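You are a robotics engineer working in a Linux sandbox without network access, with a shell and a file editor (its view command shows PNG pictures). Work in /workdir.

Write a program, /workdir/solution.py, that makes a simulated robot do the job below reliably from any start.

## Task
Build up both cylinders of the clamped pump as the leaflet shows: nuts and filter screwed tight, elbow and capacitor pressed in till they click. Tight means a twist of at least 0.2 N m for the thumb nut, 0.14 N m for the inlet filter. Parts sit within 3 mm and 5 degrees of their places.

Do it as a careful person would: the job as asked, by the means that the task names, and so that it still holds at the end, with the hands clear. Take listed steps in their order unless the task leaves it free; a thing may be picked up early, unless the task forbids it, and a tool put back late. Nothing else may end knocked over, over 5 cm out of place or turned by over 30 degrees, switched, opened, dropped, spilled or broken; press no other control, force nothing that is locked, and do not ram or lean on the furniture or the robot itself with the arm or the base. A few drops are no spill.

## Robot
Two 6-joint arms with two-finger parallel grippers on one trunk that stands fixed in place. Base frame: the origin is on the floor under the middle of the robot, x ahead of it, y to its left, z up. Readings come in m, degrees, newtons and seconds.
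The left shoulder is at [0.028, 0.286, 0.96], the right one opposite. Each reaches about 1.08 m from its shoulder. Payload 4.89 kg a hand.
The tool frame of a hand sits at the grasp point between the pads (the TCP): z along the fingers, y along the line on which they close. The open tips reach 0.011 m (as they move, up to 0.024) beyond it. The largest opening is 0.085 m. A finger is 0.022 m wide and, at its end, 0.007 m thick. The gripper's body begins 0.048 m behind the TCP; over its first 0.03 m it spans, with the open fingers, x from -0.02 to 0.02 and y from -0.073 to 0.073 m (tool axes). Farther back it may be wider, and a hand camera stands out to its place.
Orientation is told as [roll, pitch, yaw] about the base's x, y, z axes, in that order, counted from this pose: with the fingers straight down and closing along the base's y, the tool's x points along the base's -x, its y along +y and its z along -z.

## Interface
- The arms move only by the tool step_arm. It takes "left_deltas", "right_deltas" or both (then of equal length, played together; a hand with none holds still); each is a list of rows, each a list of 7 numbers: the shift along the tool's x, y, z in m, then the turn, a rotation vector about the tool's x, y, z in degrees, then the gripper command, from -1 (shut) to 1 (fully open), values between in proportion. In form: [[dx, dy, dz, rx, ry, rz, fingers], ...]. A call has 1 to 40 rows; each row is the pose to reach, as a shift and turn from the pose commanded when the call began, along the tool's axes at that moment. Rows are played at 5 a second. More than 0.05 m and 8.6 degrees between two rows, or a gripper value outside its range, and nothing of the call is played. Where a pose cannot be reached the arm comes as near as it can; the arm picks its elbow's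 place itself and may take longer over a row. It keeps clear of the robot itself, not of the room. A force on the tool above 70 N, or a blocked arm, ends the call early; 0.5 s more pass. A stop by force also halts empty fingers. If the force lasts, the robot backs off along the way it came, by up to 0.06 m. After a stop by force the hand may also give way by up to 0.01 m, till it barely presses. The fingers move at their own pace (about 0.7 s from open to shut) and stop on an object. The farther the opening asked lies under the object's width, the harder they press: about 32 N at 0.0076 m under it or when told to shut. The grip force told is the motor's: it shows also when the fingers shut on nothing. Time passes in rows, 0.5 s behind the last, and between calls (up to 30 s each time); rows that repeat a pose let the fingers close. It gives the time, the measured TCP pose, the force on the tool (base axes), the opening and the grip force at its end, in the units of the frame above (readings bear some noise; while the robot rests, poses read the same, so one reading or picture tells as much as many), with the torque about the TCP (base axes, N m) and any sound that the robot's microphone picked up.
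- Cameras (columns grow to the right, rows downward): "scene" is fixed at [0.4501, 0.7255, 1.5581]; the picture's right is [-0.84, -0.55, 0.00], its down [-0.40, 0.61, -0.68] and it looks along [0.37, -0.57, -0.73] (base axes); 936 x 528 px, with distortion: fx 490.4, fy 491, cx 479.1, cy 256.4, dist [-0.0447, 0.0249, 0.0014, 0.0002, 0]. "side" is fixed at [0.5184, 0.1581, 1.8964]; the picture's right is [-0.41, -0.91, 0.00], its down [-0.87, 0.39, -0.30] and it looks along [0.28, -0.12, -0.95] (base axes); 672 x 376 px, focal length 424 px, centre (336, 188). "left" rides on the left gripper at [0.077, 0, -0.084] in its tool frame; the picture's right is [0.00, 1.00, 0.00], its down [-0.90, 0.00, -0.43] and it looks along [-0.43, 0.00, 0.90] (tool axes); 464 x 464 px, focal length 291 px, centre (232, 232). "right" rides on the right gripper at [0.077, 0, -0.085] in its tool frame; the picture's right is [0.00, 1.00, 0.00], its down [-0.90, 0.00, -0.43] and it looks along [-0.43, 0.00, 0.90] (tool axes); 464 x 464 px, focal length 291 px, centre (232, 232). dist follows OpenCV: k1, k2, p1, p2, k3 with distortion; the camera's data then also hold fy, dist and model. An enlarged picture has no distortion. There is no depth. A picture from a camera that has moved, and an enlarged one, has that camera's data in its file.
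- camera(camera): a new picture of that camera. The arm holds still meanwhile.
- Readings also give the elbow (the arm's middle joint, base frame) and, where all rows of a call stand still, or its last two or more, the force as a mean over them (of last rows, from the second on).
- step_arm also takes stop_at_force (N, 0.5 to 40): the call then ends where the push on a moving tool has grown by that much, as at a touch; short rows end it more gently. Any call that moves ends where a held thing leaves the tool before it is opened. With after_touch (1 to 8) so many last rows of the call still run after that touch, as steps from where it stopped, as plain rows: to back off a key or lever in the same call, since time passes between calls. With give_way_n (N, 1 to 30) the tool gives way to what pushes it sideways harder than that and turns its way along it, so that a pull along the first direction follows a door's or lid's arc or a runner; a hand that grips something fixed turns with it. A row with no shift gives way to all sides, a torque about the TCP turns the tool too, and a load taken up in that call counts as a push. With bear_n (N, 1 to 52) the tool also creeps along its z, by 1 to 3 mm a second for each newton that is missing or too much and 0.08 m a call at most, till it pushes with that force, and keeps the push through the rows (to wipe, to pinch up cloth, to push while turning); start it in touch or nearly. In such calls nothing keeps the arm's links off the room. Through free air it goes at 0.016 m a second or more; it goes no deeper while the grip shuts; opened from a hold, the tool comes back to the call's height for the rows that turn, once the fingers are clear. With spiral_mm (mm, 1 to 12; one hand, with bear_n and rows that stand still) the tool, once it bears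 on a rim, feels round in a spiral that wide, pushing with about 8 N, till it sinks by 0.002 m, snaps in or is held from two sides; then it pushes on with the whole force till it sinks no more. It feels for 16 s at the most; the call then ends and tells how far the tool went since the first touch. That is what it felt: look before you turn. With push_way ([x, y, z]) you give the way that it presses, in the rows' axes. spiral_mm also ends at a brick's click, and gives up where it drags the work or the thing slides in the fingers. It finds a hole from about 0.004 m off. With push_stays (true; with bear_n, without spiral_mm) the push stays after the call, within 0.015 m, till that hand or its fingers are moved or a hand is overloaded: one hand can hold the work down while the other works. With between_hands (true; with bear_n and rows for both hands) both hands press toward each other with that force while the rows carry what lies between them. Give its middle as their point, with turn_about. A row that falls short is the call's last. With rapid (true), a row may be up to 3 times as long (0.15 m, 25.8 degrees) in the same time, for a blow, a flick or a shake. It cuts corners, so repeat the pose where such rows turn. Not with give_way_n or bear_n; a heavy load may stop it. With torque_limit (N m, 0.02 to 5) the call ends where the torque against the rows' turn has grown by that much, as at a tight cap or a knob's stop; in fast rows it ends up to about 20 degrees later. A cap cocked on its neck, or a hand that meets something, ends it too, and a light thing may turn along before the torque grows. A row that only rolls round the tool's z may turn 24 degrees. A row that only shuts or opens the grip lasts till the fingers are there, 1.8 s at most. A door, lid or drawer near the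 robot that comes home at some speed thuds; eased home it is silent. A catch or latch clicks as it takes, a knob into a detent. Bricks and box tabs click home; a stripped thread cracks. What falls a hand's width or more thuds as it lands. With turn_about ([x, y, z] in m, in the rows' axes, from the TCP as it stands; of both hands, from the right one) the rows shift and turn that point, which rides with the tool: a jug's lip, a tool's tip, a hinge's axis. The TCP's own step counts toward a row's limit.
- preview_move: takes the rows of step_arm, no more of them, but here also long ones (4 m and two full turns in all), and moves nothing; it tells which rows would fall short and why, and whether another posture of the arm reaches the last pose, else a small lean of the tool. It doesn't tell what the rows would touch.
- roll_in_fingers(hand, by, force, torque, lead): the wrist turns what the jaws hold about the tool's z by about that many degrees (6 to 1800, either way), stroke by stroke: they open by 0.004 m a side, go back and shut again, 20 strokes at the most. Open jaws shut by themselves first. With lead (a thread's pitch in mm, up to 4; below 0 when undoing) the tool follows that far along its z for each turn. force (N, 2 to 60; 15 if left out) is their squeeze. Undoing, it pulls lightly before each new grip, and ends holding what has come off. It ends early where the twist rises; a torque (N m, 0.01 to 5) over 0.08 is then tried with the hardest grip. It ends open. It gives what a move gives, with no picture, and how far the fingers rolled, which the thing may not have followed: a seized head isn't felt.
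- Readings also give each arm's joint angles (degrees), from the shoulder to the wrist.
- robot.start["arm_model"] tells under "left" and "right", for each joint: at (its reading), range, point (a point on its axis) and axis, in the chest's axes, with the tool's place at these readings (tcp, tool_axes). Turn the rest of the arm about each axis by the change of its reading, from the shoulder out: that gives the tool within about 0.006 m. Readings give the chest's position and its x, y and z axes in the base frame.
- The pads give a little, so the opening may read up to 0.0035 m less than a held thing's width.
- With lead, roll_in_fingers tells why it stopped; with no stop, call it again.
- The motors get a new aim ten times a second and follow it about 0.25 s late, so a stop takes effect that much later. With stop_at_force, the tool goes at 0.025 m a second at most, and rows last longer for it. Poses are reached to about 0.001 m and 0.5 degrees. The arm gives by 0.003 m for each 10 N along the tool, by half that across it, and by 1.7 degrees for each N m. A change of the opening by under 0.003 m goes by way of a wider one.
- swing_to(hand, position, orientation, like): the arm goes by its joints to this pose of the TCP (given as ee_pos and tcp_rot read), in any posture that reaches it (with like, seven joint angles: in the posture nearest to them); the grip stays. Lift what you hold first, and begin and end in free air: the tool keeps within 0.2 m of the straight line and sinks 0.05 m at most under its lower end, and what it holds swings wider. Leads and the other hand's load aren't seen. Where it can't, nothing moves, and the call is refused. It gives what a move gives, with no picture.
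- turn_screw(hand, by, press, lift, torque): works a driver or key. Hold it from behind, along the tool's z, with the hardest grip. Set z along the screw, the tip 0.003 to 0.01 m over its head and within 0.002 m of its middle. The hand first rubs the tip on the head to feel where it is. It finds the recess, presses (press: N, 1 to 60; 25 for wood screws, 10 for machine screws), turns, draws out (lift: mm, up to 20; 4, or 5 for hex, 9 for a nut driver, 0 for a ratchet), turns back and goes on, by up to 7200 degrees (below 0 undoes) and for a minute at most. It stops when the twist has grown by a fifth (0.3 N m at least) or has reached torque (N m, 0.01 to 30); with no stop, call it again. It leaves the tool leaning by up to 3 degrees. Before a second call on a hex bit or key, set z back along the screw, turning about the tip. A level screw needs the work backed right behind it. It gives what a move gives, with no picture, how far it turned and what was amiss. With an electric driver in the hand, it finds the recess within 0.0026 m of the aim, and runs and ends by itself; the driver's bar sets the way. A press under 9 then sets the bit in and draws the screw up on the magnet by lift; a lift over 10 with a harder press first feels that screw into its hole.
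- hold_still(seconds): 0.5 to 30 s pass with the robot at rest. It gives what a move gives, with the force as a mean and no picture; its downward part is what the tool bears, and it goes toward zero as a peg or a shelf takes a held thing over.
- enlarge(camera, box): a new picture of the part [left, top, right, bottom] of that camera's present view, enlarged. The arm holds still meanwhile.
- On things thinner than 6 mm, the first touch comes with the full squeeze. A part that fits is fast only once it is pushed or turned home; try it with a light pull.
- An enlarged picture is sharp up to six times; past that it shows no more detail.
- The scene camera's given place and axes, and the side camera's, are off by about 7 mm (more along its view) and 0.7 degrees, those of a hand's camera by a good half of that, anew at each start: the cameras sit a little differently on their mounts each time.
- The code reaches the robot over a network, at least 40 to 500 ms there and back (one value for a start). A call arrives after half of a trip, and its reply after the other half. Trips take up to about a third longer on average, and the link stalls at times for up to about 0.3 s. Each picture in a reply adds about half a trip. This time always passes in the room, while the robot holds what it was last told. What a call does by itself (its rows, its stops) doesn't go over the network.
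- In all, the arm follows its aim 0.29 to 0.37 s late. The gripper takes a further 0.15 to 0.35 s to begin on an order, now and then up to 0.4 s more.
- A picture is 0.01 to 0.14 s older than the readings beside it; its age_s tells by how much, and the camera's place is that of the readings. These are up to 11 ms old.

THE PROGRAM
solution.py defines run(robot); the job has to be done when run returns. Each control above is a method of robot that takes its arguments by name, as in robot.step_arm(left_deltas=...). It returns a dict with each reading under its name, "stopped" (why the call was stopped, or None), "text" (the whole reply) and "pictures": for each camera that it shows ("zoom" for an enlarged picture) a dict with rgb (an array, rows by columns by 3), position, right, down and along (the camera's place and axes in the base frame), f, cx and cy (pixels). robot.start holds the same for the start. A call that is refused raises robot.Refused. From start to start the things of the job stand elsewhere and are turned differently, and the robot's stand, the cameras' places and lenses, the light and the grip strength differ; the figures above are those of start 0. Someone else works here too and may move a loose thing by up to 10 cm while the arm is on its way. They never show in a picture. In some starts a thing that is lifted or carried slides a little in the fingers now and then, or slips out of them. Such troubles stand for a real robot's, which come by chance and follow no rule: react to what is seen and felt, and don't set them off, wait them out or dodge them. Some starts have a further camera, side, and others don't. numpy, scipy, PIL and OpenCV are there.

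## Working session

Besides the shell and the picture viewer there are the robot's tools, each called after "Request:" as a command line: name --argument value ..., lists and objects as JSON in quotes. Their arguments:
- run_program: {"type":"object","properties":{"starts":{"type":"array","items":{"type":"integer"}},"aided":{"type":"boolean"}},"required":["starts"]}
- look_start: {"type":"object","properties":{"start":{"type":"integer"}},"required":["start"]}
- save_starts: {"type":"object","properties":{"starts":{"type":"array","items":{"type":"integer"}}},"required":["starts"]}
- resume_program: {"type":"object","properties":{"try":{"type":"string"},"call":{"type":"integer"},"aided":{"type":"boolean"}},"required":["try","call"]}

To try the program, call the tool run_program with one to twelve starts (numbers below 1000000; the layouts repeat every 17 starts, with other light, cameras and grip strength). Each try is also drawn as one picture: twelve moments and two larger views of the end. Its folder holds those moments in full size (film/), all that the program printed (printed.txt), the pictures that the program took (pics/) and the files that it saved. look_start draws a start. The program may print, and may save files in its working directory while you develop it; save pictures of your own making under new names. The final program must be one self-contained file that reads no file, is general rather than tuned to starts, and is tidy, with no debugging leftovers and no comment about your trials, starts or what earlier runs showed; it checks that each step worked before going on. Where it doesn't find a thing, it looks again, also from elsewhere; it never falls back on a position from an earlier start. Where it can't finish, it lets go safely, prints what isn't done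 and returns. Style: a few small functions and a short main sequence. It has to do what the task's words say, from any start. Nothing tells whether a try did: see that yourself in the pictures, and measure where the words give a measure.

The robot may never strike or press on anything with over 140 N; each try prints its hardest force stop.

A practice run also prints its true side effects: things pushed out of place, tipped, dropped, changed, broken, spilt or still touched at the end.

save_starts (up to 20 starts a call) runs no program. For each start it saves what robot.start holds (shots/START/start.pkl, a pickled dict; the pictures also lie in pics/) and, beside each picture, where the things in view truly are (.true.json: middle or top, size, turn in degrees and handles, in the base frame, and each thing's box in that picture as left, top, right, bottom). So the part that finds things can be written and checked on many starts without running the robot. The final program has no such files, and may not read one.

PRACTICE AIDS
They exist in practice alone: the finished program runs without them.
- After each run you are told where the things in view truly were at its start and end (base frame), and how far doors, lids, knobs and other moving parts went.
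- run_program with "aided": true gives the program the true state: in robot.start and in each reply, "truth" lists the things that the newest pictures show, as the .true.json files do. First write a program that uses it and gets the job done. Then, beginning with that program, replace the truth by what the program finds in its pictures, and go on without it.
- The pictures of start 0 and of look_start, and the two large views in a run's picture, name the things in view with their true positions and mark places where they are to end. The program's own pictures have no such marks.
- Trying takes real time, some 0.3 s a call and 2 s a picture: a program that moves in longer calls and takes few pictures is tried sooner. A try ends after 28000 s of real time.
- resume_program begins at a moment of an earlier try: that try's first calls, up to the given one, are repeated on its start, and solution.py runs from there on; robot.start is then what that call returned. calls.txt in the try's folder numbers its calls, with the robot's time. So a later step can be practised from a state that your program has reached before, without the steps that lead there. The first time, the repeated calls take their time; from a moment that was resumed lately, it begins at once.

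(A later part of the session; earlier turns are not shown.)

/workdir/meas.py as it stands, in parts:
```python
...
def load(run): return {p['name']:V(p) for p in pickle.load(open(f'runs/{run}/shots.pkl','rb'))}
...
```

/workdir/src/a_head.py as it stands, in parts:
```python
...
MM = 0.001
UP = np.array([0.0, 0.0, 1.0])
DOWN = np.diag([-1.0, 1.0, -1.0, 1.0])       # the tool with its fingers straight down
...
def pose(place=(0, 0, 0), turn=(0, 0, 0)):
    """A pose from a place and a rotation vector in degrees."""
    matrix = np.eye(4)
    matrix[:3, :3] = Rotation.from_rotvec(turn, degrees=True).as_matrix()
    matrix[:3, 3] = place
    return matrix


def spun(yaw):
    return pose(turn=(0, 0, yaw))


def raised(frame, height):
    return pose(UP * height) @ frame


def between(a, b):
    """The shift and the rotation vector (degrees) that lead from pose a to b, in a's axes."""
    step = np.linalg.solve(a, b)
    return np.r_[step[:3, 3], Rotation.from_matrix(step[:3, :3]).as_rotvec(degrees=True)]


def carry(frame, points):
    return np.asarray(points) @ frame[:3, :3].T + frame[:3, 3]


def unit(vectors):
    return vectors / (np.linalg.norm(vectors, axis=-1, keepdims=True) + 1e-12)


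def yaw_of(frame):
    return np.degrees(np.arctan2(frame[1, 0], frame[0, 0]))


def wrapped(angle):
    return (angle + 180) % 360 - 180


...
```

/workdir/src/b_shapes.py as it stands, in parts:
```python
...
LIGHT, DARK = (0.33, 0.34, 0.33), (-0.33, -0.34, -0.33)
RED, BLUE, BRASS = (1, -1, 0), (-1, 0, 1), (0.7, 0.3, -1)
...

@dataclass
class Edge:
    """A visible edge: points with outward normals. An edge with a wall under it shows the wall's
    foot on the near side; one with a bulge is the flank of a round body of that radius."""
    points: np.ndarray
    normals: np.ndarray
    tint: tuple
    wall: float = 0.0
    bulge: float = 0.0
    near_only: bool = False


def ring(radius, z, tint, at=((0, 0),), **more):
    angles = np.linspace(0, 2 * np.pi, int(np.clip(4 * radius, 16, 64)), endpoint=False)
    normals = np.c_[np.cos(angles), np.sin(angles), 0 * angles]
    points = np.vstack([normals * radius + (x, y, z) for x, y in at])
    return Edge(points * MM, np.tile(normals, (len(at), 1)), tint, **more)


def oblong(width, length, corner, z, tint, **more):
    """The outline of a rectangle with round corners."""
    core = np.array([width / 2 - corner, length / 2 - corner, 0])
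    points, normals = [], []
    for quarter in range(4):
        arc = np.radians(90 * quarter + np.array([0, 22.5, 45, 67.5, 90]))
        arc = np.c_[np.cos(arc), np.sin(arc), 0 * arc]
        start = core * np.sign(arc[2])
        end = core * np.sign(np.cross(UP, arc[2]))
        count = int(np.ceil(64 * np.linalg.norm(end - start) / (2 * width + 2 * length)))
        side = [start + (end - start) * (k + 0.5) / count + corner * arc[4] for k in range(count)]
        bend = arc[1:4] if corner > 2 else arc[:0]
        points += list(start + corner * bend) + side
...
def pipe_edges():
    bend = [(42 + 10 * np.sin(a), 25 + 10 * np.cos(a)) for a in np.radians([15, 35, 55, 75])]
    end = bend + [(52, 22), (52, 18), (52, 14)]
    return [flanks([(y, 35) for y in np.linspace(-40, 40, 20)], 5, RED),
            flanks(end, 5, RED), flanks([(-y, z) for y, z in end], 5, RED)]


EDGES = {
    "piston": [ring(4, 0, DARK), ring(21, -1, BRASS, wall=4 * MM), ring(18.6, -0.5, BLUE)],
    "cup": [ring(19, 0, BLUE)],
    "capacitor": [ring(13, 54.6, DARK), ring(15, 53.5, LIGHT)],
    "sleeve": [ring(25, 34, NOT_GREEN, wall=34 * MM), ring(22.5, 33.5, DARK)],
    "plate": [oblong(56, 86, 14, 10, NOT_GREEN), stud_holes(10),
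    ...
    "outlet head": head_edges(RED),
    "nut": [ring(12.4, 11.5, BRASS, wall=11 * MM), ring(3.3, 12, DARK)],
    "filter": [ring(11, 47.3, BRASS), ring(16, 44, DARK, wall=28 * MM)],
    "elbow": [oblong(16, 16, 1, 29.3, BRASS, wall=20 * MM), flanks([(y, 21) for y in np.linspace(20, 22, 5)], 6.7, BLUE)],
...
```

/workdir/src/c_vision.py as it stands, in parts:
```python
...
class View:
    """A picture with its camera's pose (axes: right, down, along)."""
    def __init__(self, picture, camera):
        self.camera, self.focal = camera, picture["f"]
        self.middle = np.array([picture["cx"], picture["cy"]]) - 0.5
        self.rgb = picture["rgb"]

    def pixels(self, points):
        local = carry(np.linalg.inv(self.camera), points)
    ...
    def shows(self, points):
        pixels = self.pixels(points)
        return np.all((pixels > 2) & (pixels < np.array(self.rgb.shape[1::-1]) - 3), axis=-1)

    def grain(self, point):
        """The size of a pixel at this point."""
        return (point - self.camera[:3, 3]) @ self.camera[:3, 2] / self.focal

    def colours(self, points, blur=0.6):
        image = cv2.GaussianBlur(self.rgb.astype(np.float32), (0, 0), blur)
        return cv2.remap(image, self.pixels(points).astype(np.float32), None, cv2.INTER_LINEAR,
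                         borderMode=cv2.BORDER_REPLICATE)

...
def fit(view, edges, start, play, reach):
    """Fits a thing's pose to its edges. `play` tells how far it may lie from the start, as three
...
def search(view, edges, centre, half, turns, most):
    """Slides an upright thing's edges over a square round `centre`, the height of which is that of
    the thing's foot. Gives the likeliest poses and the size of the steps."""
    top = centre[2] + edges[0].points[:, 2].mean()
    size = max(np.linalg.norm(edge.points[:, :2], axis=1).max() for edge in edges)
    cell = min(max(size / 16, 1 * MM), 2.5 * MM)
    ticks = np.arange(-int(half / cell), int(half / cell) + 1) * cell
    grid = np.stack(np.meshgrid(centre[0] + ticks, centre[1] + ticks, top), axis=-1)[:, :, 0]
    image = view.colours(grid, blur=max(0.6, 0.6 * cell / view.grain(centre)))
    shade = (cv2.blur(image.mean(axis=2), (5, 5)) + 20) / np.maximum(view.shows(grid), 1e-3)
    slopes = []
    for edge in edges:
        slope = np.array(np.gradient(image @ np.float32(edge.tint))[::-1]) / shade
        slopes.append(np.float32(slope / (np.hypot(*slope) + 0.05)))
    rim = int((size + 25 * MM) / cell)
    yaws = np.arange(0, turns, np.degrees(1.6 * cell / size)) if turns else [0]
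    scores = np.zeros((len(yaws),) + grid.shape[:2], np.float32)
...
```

View /workdir/tmp/a.png

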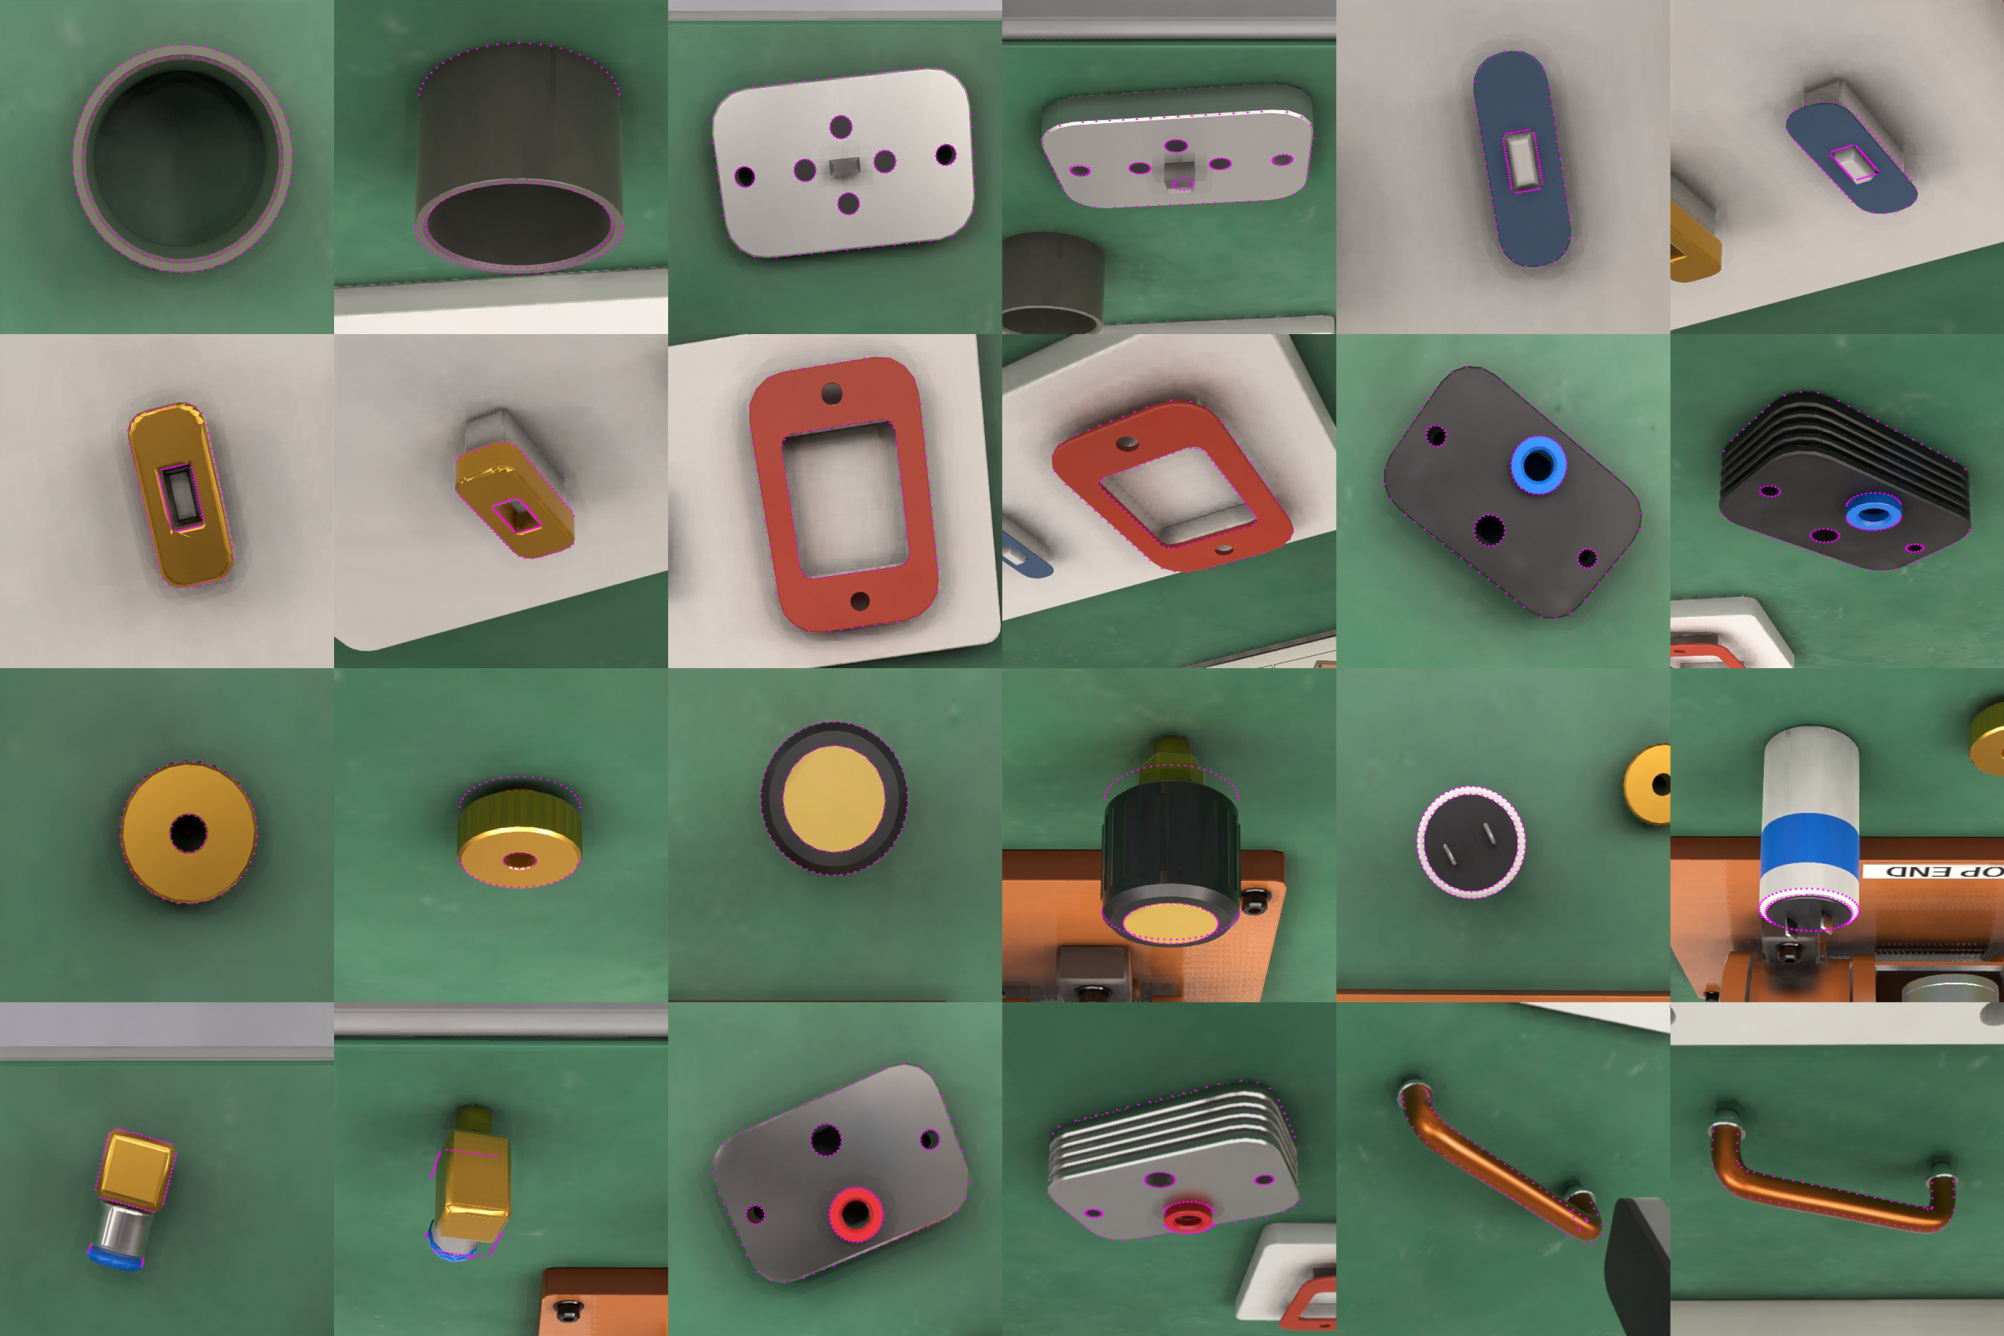

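```bash
cd /workdir; python3 - <<'EOF'
s=open('src/c_vision.py').read()
s=s.replace('''        self.rgb = picture["rgb"]
''','''        self.rgb = picture["rgb"]
        self.smooth = cv2.GaussianBlur(self.rgb.astype(np.float32), (0, 0), 0.6)
''').replace('''    def colours(self, points, blur=0.6):
        image = cv2.GaussianBlur(self.rgb.astype(np.float32), (0, 0), blur)
''','''    def colours(self, points, blur=0.0):
        image = cv2.GaussianBlur(self.smooth, (0, 0), blur) if blur else self.smooth
''').replace("blur=max(0.6, 0.6 * cell / view.grain(centre))","blur=0.55 * cell / view.grain(centre)")
s+='''def camera_of(picture):
    frame = pose(picture["position"])
    frame[:3, :3] = Rotation.from_matrix(np.c_[picture["right"], picture["down"], picture["along"]]).as_matrix()
    return frame


def sightings(view, edges, centre, half, turns, most):
    """The upright things with these edges round `centre`, as (grade, pose), the best first."""
    starts, cell = search(view, edges, centre, half, turns, most)
    play = (0.01, 0.01, 0.002, 0.01, 0.01, 10 if turns else 0.01)
    fits = [fit(view, edges, start, play, 2 * cell) for start in starts]
    return sorted(((grade(seen), frame) for frame, seen in fits), key=lambda found: -found[0])


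def grade(seen):
    return (seen.mean() + seen.min()) / 2


'''
open('src/c_vision.py','w').write(s)
s=open('src/b_shapes.py').read()
s=s.replace("ring(12.4, 11.5, BRASS, wall=11 * MM)","ring(12.4, 11.5, BRASS, wall=8 * MM)").replace("ring(16, 44, DARK, wall=28 * MM)","ring(16, 44, DARK, wall=24 * MM)").replace(", 5, RED)",", 5.8, RED)")
s=s.replace('ring(22.5, 33.5, DARK)','ring(22, 33, DARK)')
s+='''
@dataclass
class Kind:
    """Sizes in mm. `turns` is the turn after which the part looks the same (0: round),
    `tips` the height of the finger tips over its foot when it is gripped."""
    count: int
    width: float
    length: float
    height: float
    turns: int
    tips: float
    perch: float = 0.0      # how high over the bench it waits


KINDS = {
    "capacitor": Kind(1, 30, 30, 62, 0, 33),
    "sleeve": Kind(2, 50, 50, 34, 0, 12),
    "plate": Kind(2, 56, 86, 10, 180, 2.5),
    "reed": Kind(2, 14, 40, 1, 180, -3, perch=21),
    "keeper": Kind(2, 14, 32, 7, 180, 0.5, perch=21),
    "gasket": Kind(2, 56, 86, 2, 180, -3, perch=21),
    "inlet head": Kind(1, 56, 86, 26, 360, 5),
    "outlet head": Kind(1, 56, 86, 26, 360, 5),
    "nut": Kind(4, 25, 25, 12, 0, 3.5),
    "elbow": Kind(1, 16, 45, 30, 360, 18),
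    "filter": Kind(1, 32, 32, 47, 0, 24),
    "pipe": Kind(1, 12, 118, 41, 180, 27),
}


'''
open('src/b_shapes.py','w').write(s)
EOF
cat > src/d_arm.py <<'EOF'
# ---------------------------------------------------------------- the arms

class Trouble(Exception):
    """A step did not work out."""


WRIST, WRIST_LINK, ARM_OFFSET, STRETCH = 0.242, 0.1, 0.134, 0.806
WIDEST = 0.085
SIGHT = np.array([0.0, -np.sin(np.radians(15)), np.cos(np.radians(15))])    # clear of the fingers in the picture


def tip_reach(opening):
    """How far the finger tips reach beyond the TCP."""
    return 0.024 - 0.058 + np.sqrt(0.058 ** 2 - (opening / 2 - 0.0055) ** 2)


def lean_and_spin(tool):
    """Splits a tool's orientation into its lean from straight down and its turn about the vertical."""
    axis = np.cross(-UP, tool[:3, 2])
    lean = unit(axis) * np.degrees(np.arctan2(np.linalg.norm(axis), -tool[2, 2]))
    return lean, yaw_of(pose(turn=-lean) @ tool @ DOWN)


class Arm:
    def __init__(self, robot, name):
        self.robot, self.name = robot, name
        self.side = 1 if name == "left" else -1
        self.base = np.add(robot.start["chest position"], robot.start["arm_model"][name]["point"][0])
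        self.read(robot.start)
        self.aim, self.landings = self.now.copy(), 1
        self.opening = WIDEST
        picture = robot.start["pictures"][name]
        self.mount = np.linalg.solve(self.now, camera_of(picture))
        self.focal, self.size = picture["f"], picture["rgb"].shape[0]

    def read(self, reply):
        self.reply = reply
        self.now = pose(reply[self.name + "_ee_pos"])
        self.now[:3, :3] = Rotation.from_euler("xyz", reply[self.name + "_tcp_rot"], degrees=True).as_matrix()
        self.now = self.now @ DOWN
        self.gap = reply[self.name + "_finger_gap"]
        self.force = np.array(reply.get(self.name + "_mean force", reply[self.name + "_wrist_force"]))

    def joints(self, tool):
        """For a tool pose: the arm's pan, its sideways axis, and the two middles of its wrist."""
        wrist = tool[:3, 3] - WRIST * tool[:3, 2]
        x, y, _ = wrist - self.base
        pan = np.arctan2(y, x) + self.side * np.arcsin(min(1.0, ARM_OFFSET / np.hypot(x, y)))
        sideways = np.array([-np.sin(pan), np.cos(pan), 0.0])
        return np.degrees(pan), sideways, wrist, wrist - WRIST_LINK * unit(np.cross(tool[:3, 2], sideways))

    def overreach(self, tool):
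        _, sideways, _, inner = self.joints(tool)
        return np.linalg.norm(inner + self.side * ARM_OFFSET * sideways - self.base) - STRETCH

    def roll(self, tool):
        """The angle of the last joint."""
        _, _, wrist, inner = self.joints(tool)
        link = unit(wrist - inner)
        return np.degrees(np.arctan2(-tool[:3, 1] @ link, tool[:3, 1] @ np.cross(link, tool[:3, 2])))

    def reaches(self, tool):
        return self.overreach(tool) < 0 and abs(self.roll(tool)) < 166

    def drawn_in(self, tool):
        """The pose, drawn toward the shoulder as far as it has to be."""
        while self.overreach(tool) > 0:
            tool = pose(unit((self.base - tool[:3, 3]) * (1, 1, 0)) * 0.005) @ tool
        return tool

    def path(self, start, goal, stride):
        """Poses on the straight way, turning the way that the last joint allows."""
        ends = []
        for tool in (start, goal):
            lean, spin = lean_and_spin(tool)
            about = self.joints(tool)[0] + self.roll(tool)
            ends.append(np.r_[tool[:3, 3], lean, about + wrapped(spin - about)])
        change = ends[1] - ends[0]
        turn = np.linalg.norm(change[3:6]) + abs(change[6])
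        count = int(max(np.linalg.norm(change[:3]) / stride, turn / 8)) + 1
        return [pose(at[:3], at[3:6]) @ spun(at[6]) @ DOWN for at in np.linspace(*ends, count + 1)[1:]]

    def play(self, poses, **options):
        """Plays poses as rows. Gives why the robot stopped, or None."""
        for first in range(0, len(poses), 21):
            batch = poses[first:first + 21]
            fingers = 2 * self.opening / WIDEST - 1
            rows = [[*between(self.aim, tool).tolist(), fingers] for tool in batch]
            self.read(self.robot.step_arm(**{self.name + "_deltas": rows}, **options))
            moved = np.linalg.norm(batch[-1][:3, 3] - self.aim[:3, 3]) > 0.01
            self.aim = batch[-1]
            if self.reply["stopped"] or "bear_n" in options:
                self.aim, self.landings = self.now.copy(), 1
                return self.reply["stopped"]
            if moved and np.linalg.norm(self.force) < 3:
                self.learn_aim()
        return None

    def learn_aim(self):
        """Rows count from the commanded pose, which a stop changes. Each free landing tells a little of it."""
        miss = between(self.aim, self.now)
        if np.linalg.norm(miss[:3]) < 0.004 and np.linalg.norm(miss[3:]) < 2:
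            self.landings += 1
            self.aim = self.aim @ pose(miss[:3] / self.landings, miss[3:] / self.landings)

    def move(self, *goals, stride=0.045, **options):
        poses = []
        for start, goal in zip((self.aim,) + goals, goals):
            poses += self.path(start, goal, stride)
        return self.play(poses, **options)

    def grip(self, opening):
        self.opening = min(opening, WIDEST)
        return self.play([self.aim])

    def look(self, point, half):
        """An enlarged view of the place within `half` of a point."""
        camera = self.now @ self.mount
        x, y, depth = carry(np.linalg.inv(camera), point)
        reach = float(np.clip(self.focal * half / depth, self.size / 12, self.size / 2 - 1))
        middle = np.clip(self.size / 2 + self.focal * np.array([x, y]) / depth, reach, self.size - reach)
        box = np.r_[middle - reach, middle + reach].tolist()
        return View(self.robot.enlarge(camera=self.name, box=box)["pictures"]["zoom"], camera)

    def facing(self, point, distance, slant, spin):
        """The tool pose from which the camera sees a point, its line of sight slanting away from the shoulder."""
        outward = unit((point - self.base) * (1, 1, 0))
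        sight = outward * np.sin(np.radians(slant)) - UP * np.cos(np.radians(slant))
        tool = spun(np.degrees(np.arctan2(outward[1], outward[0])) + spin) @ DOWN
        tool[:3, :3] = Rotation.align_vectors(sight, (tool @ self.mount)[:3, :3] @ SIGHT)[0].as_matrix() @ tool[:3, :3]
        return pose(point - distance * sight - (tool @ self.mount)[:3, 3]) @ tool

    def steepest_view(self, point, distance, spins, least_slant=0):
        """The steepest view in reach with one of these spins, as (slant, tool pose)."""
        for slant in range(least_slant, 61, 5):
            for spin in spins:
                tool = self.facing(point, distance, slant, spin)
                if self.reaches(tool):
                    return slant, tool
        return 90, None


EOF
cat > src/e_bench.py <<'EOF'
# ---------------------------------------------------------------- the bench

USUAL_BENCH = 0.72          # only where the search for the pump begins
PISTON = 151 * MM
CYLINDER = 66 * MM
CUP = np.array([-68, 0, 73]) * MM
CELL = 2 * MM


@dataclass(eq=False)
class Part:
    name: str
    frame: np.ndarray
    grade: float
    fitted: bool = False


class Bench:
    """What is known of the room, and the arms that work in it."""

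    def __init__(self, robot):
        self.robot = robot
        self.arms = [Arm(robot, "left"), Arm(robot, "right")]
        self.busy = list(self.arms)
        self.pump = None
        self.parts = []
        self.ticks = np.arange(-0.75, 0.75, CELL)
        self.green = np.zeros((len(self.ticks),) * 2, bool)

    @property
    def top(self):
        return USUAL_BENCH if self.pump is None else self.pump[2, 3]

    def travel(self, arm, goal, over=0.0):
        """Takes an arm to a pose over everything on the bench, with the other arm out of the way."""
        for other in [other for other in self.busy if other is not arm]:
            self.busy.remove(other)
            self.hop(other, pose(other.base + (0.42, 0.2 * other.side, 0.14)) @ DOWN, 0.0)
        self.busy = [arm]
        self.hop(arm, goal, over)

    def hop(self, arm, goal, over):
        level = self.top + 0.29 + over
        ways = [arm.drawn_in(raised(end, level - end[2, 3])) for end in (arm.aim, goal) if end[2, 3] < level]
        stopped = arm.move(*ways, goal)
        if stopped or np.linalg.norm(between(goal, arm.now)[:3]) > 0.006:
            raise Trouble(f"the {arm.name} arm did not arrive: {stopped}")

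    def look_at(self, point, distance, half, spins=(0, 50, -50, 100, -100, 150, -150), least_slant=0):
        """A view of a place, by the hand that sees it most steeply."""
        views = [(*arm.steepest_view(point, distance, spins, least_slant), arm) for arm in self.arms]
        slant, tool, arm = min(views, key=lambda view: view[0] + 12 * (view[2] not in self.busy))
        if tool is None:
            raise Trouble("a place is out of sight")
        self.travel(arm, tool)
        return arm.look(point, half)

    def on_pump(self, x, y, z=0.0):
        return carry(self.pump, (x, y, z))


def orange_places(pictures):
    """The middles of the largest orange patches at bench height, where the pump's base may be."""
    grid = np.stack(np.meshgrid(np.arange(0.1, 1.3, 0.01), np.arange(-1.1, 1.1, 0.01), USUAL_BENCH), -1)[:, :, 0]
    votes = np.zeros(grid.shape[:2])
    for picture in pictures.values():
        view = View(picture, camera_of(picture))
        hue, saturation, _ = cv2.split(cv2.cvtColor(view.colours(grid) / 255, cv2.COLOR_RGB2HSV))
        votes += view.shows(grid) & (abs(hue - 22) < 9) & (saturation > 0.4)
    votes = ndimage.gaussian_filter(np.minimum(votes, 1.5), 8)
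    peaks = (votes == ndimage.maximum_filter(votes, 25)) & (votes > 0.02)
    return grid[peaks][np.argsort(-votes[peaks])]


def piston_pair(view, centre, half):
    """The middles of both pistons, the left one as seen from the robot first, or None."""
    found = [frame[:3, 3] for mark, frame in sightings(view, EDGES["piston"], centre, half, 0, 4) if mark > 0.4]
    for a in found:
        for b in found:
            if abs(np.linalg.norm(a - b) - 2 * CYLINDER) < 0.012 and np.cross(a, a - b)[2] > 0:
                return a, b
    return None


def pump_frame(left, right):
    return pose((left + right) / 2 - PISTON * UP) @ spun(np.degrees(np.arctan2(right[0] - left[0], left[1] - right[1])))


def find_pump(bench):
    for distance, slant in ((0.33, 0), (0.4, 25)):
        for place in orange_places(bench.robot.start["pictures"])[:3]:
            view = bench.look_at(place + PISTON * UP, distance, 0.145, least_slant=slant)
            for rise in (0, 0.025, -0.025, 0.05, -0.05):
                pair = piston_pair(view, place + (PISTON + rise) * UP, 0.15)
                if pair:
                    bench.pump = pump_frame(*pair)
                    return
    raise Trouble("the pump was not found")


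def calibrate(bench, arm):
    """Looks at the pistons from several sides and solves for the camera's mount and the pump's pose."""
    centre, seen = bench.on_pump(0, 0, PISTON), []
    pistons = np.array([[0, CYLINDER, PISTON], [0, -CYLINDER, PISTON]])

    def misses(guess):
        mount = arm.mount @ pose(guess[:3], guess[3:6])
        places = carry(bench.pump @ pose(guess[6:9], (0, 0, guess[9])), pistons)
        sideways = [np.cross(carry(np.linalg.inv(tool @ mount), places), rays) for tool, rays in seen]
        return np.r_[np.ravel(sideways) / MM, guess[:3] / 0.05, guess[3:6] / 5]

    for spin, distance, slant in ((-110, 0.24, 0), (-45, 0.26, 30), (0, 0.38, 0), (45, 0.24, 15), (120, 0.24, 0),
                                  (80, 0.3, 25), (0, 0.26, 10), (-80, 0.33, 20)):
        tools = (arm.steepest_view(centre, distance + more, (spin,), slant)[1] for more in (0, 0.08, 0.16, 0.24))
        tool = next((tool for tool in tools if tool is not None), None)
        if tool is None:
            continue
        bench.travel(arm, tool)
        view = arm.look(centre, 0.1)
        pair = piston_pair(view, centre, 0.11)
        if pair:
            seen.append((arm.now, unit(carry(np.linalg.inv(view.camera), pair))))
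        if len(seen) >= 5:
            result = least_squares(misses, np.zeros(10), loss="soft_l1", f_scale=0.2, x_scale="jac")
            note("calibrate", arm.name, len(seen), "rms", result.fun.std(), "max", abs(result.fun).max(), result.x * [1e3, 1e3, 1e3, 1, 1, 1, 1e3, 1e3, 1e3, 1])
            if abs(result.fun).max() < 0.6 or len(seen) > 6:
                arm.mount = arm.mount @ pose(result.x[:3], result.x[3:6])
                arm.pump = bench.pump @ pose(result.x[6:9], (0, 0, result.x[9]))
                return
    raise Trouble(f"the {arm.name} camera could not be calibrated")


STATIONS = [(-0.11, 0.42), (-0.11, 0.14), (0.19, 0.42), (0.19, 0.14), (0.19, -0.14), (0.19, -0.42), (-0.11, -0.42), (-0.11, -0.14)]


def survey(bench):
    for x, y in STATIONS:
        centre = bench.on_pump(x, y)
        view = bench.look_at(centre, 0.47, 0.2)
        keep(view, "survey", centre=centre, pump=bench.pump)


EOF
cat > src/z_dev.py <<'EOF'
import pickle, os
_K = [0]
def note(*a):
    print(*[np.round(x, 4).tolist() if isinstance(x, (np.ndarray, float)) else x for x in a], flush=True)
def keep(view, tag, **more):
    _K[0] += 1
    os.makedirs("views", exist_ok=True)
    ok, png = cv2.imencode(".png", view.rgb)
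    pickle.dump(dict(png=png, camera=view.camera, f=view.focal, middle=view.middle, tag=tag, **more), open("views/%03d_%s.pkl" % (_K[0], tag.replace(" ", "_")), "wb"))
EOF
cat > src/x_run.py <<'EOF'
def run(robot):
    bench = Bench(robot)
    note("orange", orange_places(robot.start["pictures"]))
    find_pump(bench)
    note("pump", bench.pump[:3, 3], yaw_of(bench.pump))
    for arm in sorted(bench.arms, key=lambda arm: arm not in bench.busy):
        calibrate(bench, arm)
        note("pump", arm.name, arm.pump[:3, 3], yaw_of(arm.pump), arm.reply["clock"])
    bench.pump = min(bench.arms, key=lambda arm: np.linalg.norm(arm.base - bench.pump[:3, 3])).pump
    survey(bench)
EOF
cat src/a_head.py src/b_shapes.py src/c_vision.py src/d_arm.py src/e_bench.py src/z_dev.py src/x_run.py > solution.py
cat > t2.py <<'EOF'
from solution import *
class R: pass
for s in range(17):
    r=R(); r.start=pickle.load(open(f'shots/{s}/start.pkl','rb'))
    b=Bench(r); a=b.arms[0]
    print(s, np.round(orange_places(r.start['pictures'])[:,:2],2).tolist(), round(a.roll(a.now),1), round(b.arms[1].roll(b.arms[1].now),1), r.start['left_joint angles'][-1], r.start['right_joint angles'][-1])
for p in a.path(a.now, a.facing(np.array([.8,0,.87]),.3,20,100),0.045)[-1:]: print(p, a.overreach(p), a.roll(p))
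print([tip_reach(x) for x in (0,.014,.056,.085)])
EOF
python3 t2.py
```

```text
0 [[0.74, 0.01], [1.14, 0.16], [1.09, -0.24]] 13.6 2.1 13.6 -2.1
1 [[0.71, 0.28], [1.07, 0.48]] -18.2 -29.8 -18.2 29.9
2 [[0.76, -0.23], [1.1, -0.12]] 16.8 19.7 16.8 -19.8
3 [[0.76, -0.08], [1.1, 0.09], [1.08, -0.41], [1.29, 0.77]] 18.3 18.0 18.3 -18.0
4 [[0.75, -0.05], [1.14, 0.08]] 20.5 10.8 20.5 -10.8
5 [[0.76, -0.1], [1.11, 0.11]] 11.3 -5.7 11.2 5.7
6 [[0.63, 0.42], [0.7, 0.76]] -32.1 -32.3 -32.1 32.3
7 [[0.75, 0.17], [1.08, 0.27]] -7.1 -15.7 -7.2 15.7
8 [[0.71, -0.08], [1.06, 0.02], [1.06, 0.48]] 10.3 2.1 10.3 -2.1
9 [[0.65, -0.35], [1.02, -0.16]] 30.5 32.7 30.5 -32.7
10 [[0.75, -0.04], [1.1, 0.09], [1.11, -0.35]] 13.3 -6.2 13.2 6.3
11 [[0.7, -0.1], [1.01, 0.06], [1.08, -0.26]] 13.2 -1.3 13.2 1.2
12 [[0.74, -0.05], [1.12, 0.09], [1.08, -0.28]] 15.7 3.1 15.6 -3.1
13 [[0.69, -0.4], [1.06, -0.25], [1.29, 0.03]] 42.9 38.9 42.9 -38.9
14 [[0.75, -0.13], [1.09, -0.03], [1.29, 0.25], [1.14, -0.4]] 17.4 9.8 17.4 -9.8
15 [[0.75, -0.16], [1.14, -0.05], [1.08, -0.48], [1.29, 0.33]] 18.6 9.0 18.6 -9.0
16 [[0.7, -0.21], [1.05, -0.05], [1.19, 0.6]] 16.7 17.8 16.7 -17.9
[[-0.42049631 -0.87930173  0.2236321   0.76292491]
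 [-0.88034708  0.33579333 -0.33501023  0.09144121]
 [ 0.21948091 -0.33774443 -0.91529057  1.05696024]
 [ 0.          0.          0.          1.        ]] -0.15286620142244278 79.0148914387248
[np.float64(0.023738635245388336), np.float64(0.023980600203861287), np.float64(0.01945792738219468), np.float64(0.010665422868254587)]
```

```bash
cd /workdir && ls && wc -l src/*.py && cat src/a_head.py src/b_shapes.py
```

```text
ba.py
base.py
m1.py
m2.py
meas.py
pics
runs
sheet.py
shots
solution.py
src
start0
t1.py
t2.py
tmp
tv.py
   64 src/a_head.py
  118 src/b_shapes.py
  139 src/c_vision.py
  142 src/d_arm.py
  142 src/e_bench.py
   10 src/x_run.py
    9 src/z_dev.py
  624 total
"""Builds up both cylinders of the clamped pump, in the order of the leaflet.

Poses are 4x4 matrices and lengths are metres, but the drawings of the parts are in mm.
A part's frame has its origin under its middle, z up, and x along the line on which it is gripped.
The pump's frame lies on the bench under its middle, with x to its back and y to its left.
"""
from dataclasses import dataclass, field

import cv2
import numpy as np
from scipy import ndimage
from scipy.optimize import least_squares
from scipy.spatial.transform import Rotation

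MM = 0.001
UP = np.array([0.0, 0.0, 1.0])
DOWN = np.diag([-1.0, 1.0, -1.0, 1.0])       # the tool with its fingers straight down


# ---------------------------------------------------------------- poses

def pose(place=(0, 0, 0), turn=(0, 0, 0)):
    """A pose from a place and a rotation vector in degrees."""
    matrix = np.eye(4)
    matrix[:3, :3] = Rotation.from_rotvec(turn, degrees=True).as_matrix()
    matrix[:3, 3] = place
    return matrix


def spun(yaw):
    return pose(turn=(0, 0, yaw))


def raised(frame, height):
    return pose(UP * height) @ frame


def between(a, b):
    """The shift and the rotation vector (degrees) that lead from pose a to b, in a's axes."""
    step = np.linalg.solve(a, b)
    return np.r_[step[:3, 3], Rotation.from_matrix(step[:3, :3]).as_rotvec(degrees=True)]


def carry(frame, points):
    return np.asarray(points) @ frame[:3, :3].T + frame[:3, 3]


def unit(vectors):
    return vectors / (np.linalg.norm(vectors, axis=-1, keepdims=True) + 1e-12)


def yaw_of(frame):
    return np.degrees(np.arctan2(frame[1, 0], frame[0, 0]))


def wrapped(angle):
    return (angle + 180) % 360 - 180


def apart(a, b):
    """The level distance of two poses."""
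    return np.linalg.norm(a[:2, 3] - b[:2, 3])


# ---------------------------------------------------------------- what the things look like

# A tint weighs red, green and blue so that the inside of an edge comes out higher than the outside.
LIGHT, DARK = (0.33, 0.34, 0.33), (-0.33, -0.34, -0.33)
RED, BLUE, BRASS = (1, -1, 0), (-1, 0, 1), (0.7, 0.3, -1)
NOT_GREEN = (0.75, -1.5, 0.75)


@dataclass
class Edge:
    """A visible edge: points with outward normals. An edge with a wall under it shows the wall's
    foot on the near side; one with a bulge is the flank of a round body of that radius."""
    points: np.ndarray
    normals: np.ndarray
    tint: tuple
    wall: float = 0.0
    bulge: float = 0.0
    near_only: bool = False


def ring(radius, z, tint, at=((0, 0),), **more):
    angles = np.linspace(0, 2 * np.pi, int(np.clip(4 * radius, 16, 64)), endpoint=False)
    normals = np.c_[np.cos(angles), np.sin(angles), 0 * angles]
    points = np.vstack([normals * radius + (x, y, z) for x, y in at])
    return Edge(points * MM, np.tile(normals, (len(at), 1)), tint, **more)


def oblong(width, length, corner, z, tint, **more):
    """The outline of a rectangle with round corners."""
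    core = np.array([width / 2 - corner, length / 2 - corner, 0])
    points, normals = [], []
    for quarter in range(4):
        arc = np.radians(90 * quarter + np.array([0, 22.5, 45, 67.5, 90]))
        arc = np.c_[np.cos(arc), np.sin(arc), 0 * arc]
        start = core * np.sign(arc[2])
        end = core * np.sign(np.cross(UP, arc[2]))
        count = int(np.ceil(64 * np.linalg.norm(end - start) / (2 * width + 2 * length)))
        side = [start + (end - start) * (k + 0.5) / count + corner * arc[4] for k in range(count)]
        bend = arc[1:4] if corner > 2 else arc[:0]
        points += list(start + corner * bend) + side
        normals += list(bend) + [arc[4]] * count
    return Edge((np.array(points) + z * UP) * MM, np.array(normals), tint, **more)


def flanks(path, radius, tint):
    """Both flanks of a round rod whose axis runs through these points of the y-z plane."""
    path = np.insert(np.array(path, float), 0, 0, axis=1) * MM
    across = np.tile([1.0, 0, 0], (len(path), 1))
    edge = Edge(np.vstack([path, path]), np.vstack([across, -across]), tint, bulge=radius * MM)
    edge.tangents = np.tile(unit(np.gradient(path, axis=0)), (2, 1))
    return edge


def stud_holes(z, tint=DARK):
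    return ring(3.35, z, tint, at=((0, 34), (0, -34)))


def head_edges(boss):
    return [oblong(56, 86, 14, 22, NOT_GREEN, wall=22 * MM), ring(9.5, 26, boss, at=((-14, 0),), wall=4 * MM),
            ring(5.4, 22, DARK, at=((14, 0),)), stud_holes(22)]


def pipe_edges():
    bend = [(42 + 10 * np.sin(a), 25 + 10 * np.cos(a)) for a in np.radians([15, 35, 55, 75])]
    end = bend + [(52, 22), (52, 18), (52, 14)]
    return [flanks([(y, 35) for y in np.linspace(-40, 40, 20)], 5.8, RED),
            flanks(end, 5.8, RED), flanks([(-y, z) for y, z in end], 5.8, RED)]


EDGES = {
    "piston": [ring(4, 0, DARK), ring(21, -1, BRASS, wall=4 * MM), ring(18.6, -0.5, BLUE)],
    "cup": [ring(19, 0, BLUE)],
    "capacitor": [ring(13, 54.6, DARK), ring(15, 53.5, LIGHT)],
    "sleeve": [ring(25, 34, NOT_GREEN, wall=34 * MM), ring(22, 33, DARK)],
    "plate": [oblong(56, 86, 14, 10, NOT_GREEN), stud_holes(10),
              ring(3.6, 10.4, DARK, at=((12.5, 0), (-12.5, 0), (0, 13.5), (0, -13.5)))],
    "reed": [oblong(14, 40, 6.9, 1, BLUE, wall=MM), oblong(6, 11, 0.5, 1, BRASS)],
    "keeper": [oblong(14, 32, 4, 6.5, BRASS, wall=6 * MM), oblong(6.2, 11.2, 0.5, 6.5, BLUE)],
    "gasket": [oblong(56, 86, 14, 2, RED, wall=2 * MM), oblong(38, 48, 5, 2, (-1, 1, 0))],
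    "inlet head": head_edges(BLUE),
    "outlet head": head_edges(RED),
    "nut": [ring(12.4, 11.5, BRASS, wall=8 * MM), ring(3.3, 12, DARK)],
    "filter": [ring(11, 47.3, BRASS), ring(16, 44, DARK, wall=24 * MM)],
    "elbow": [oblong(16, 16, 1, 29.3, BRASS, wall=20 * MM), flanks([(y, 21) for y in np.linspace(20, 22, 5)], 6.7, BLUE)],
    "pipe": pipe_edges(),
}



@dataclass
class Kind:
    """Sizes in mm. `turns` is the turn after which the part looks the same (0: round),
    `tips` the height of the finger tips over its foot when it is gripped."""
    count: int
    width: float
    length: float
    height: float
    turns: int
    tips: float
    perch: float = 0.0      # how high over the bench it waits


KINDS = {
    "capacitor": Kind(1, 30, 30, 62, 0, 33),
    "sleeve": Kind(2, 50, 50, 34, 0, 12),
    "plate": Kind(2, 56, 86, 10, 180, 2.5),
    "reed": Kind(2, 14, 40, 1, 180, -3, perch=21),
    "keeper": Kind(2, 14, 32, 7, 180, 0.5, perch=21),
    "gasket": Kind(2, 56, 86, 2, 180, -3, perch=21),
    "inlet head": Kind(1, 56, 86, 26, 360, 5),
    "outlet head": Kind(1, 56, 86, 26, 360, 5),
    "nut": Kind(4, 25, 25, 12, 0, 3.5),
    "elbow": Kind(1, 16, 45, 30, 360, 18),
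    "filter": Kind(1, 32, 32, 47, 0, 24),
    "pipe": Kind(1, 12, 118, 41, 180, 27),
}
```

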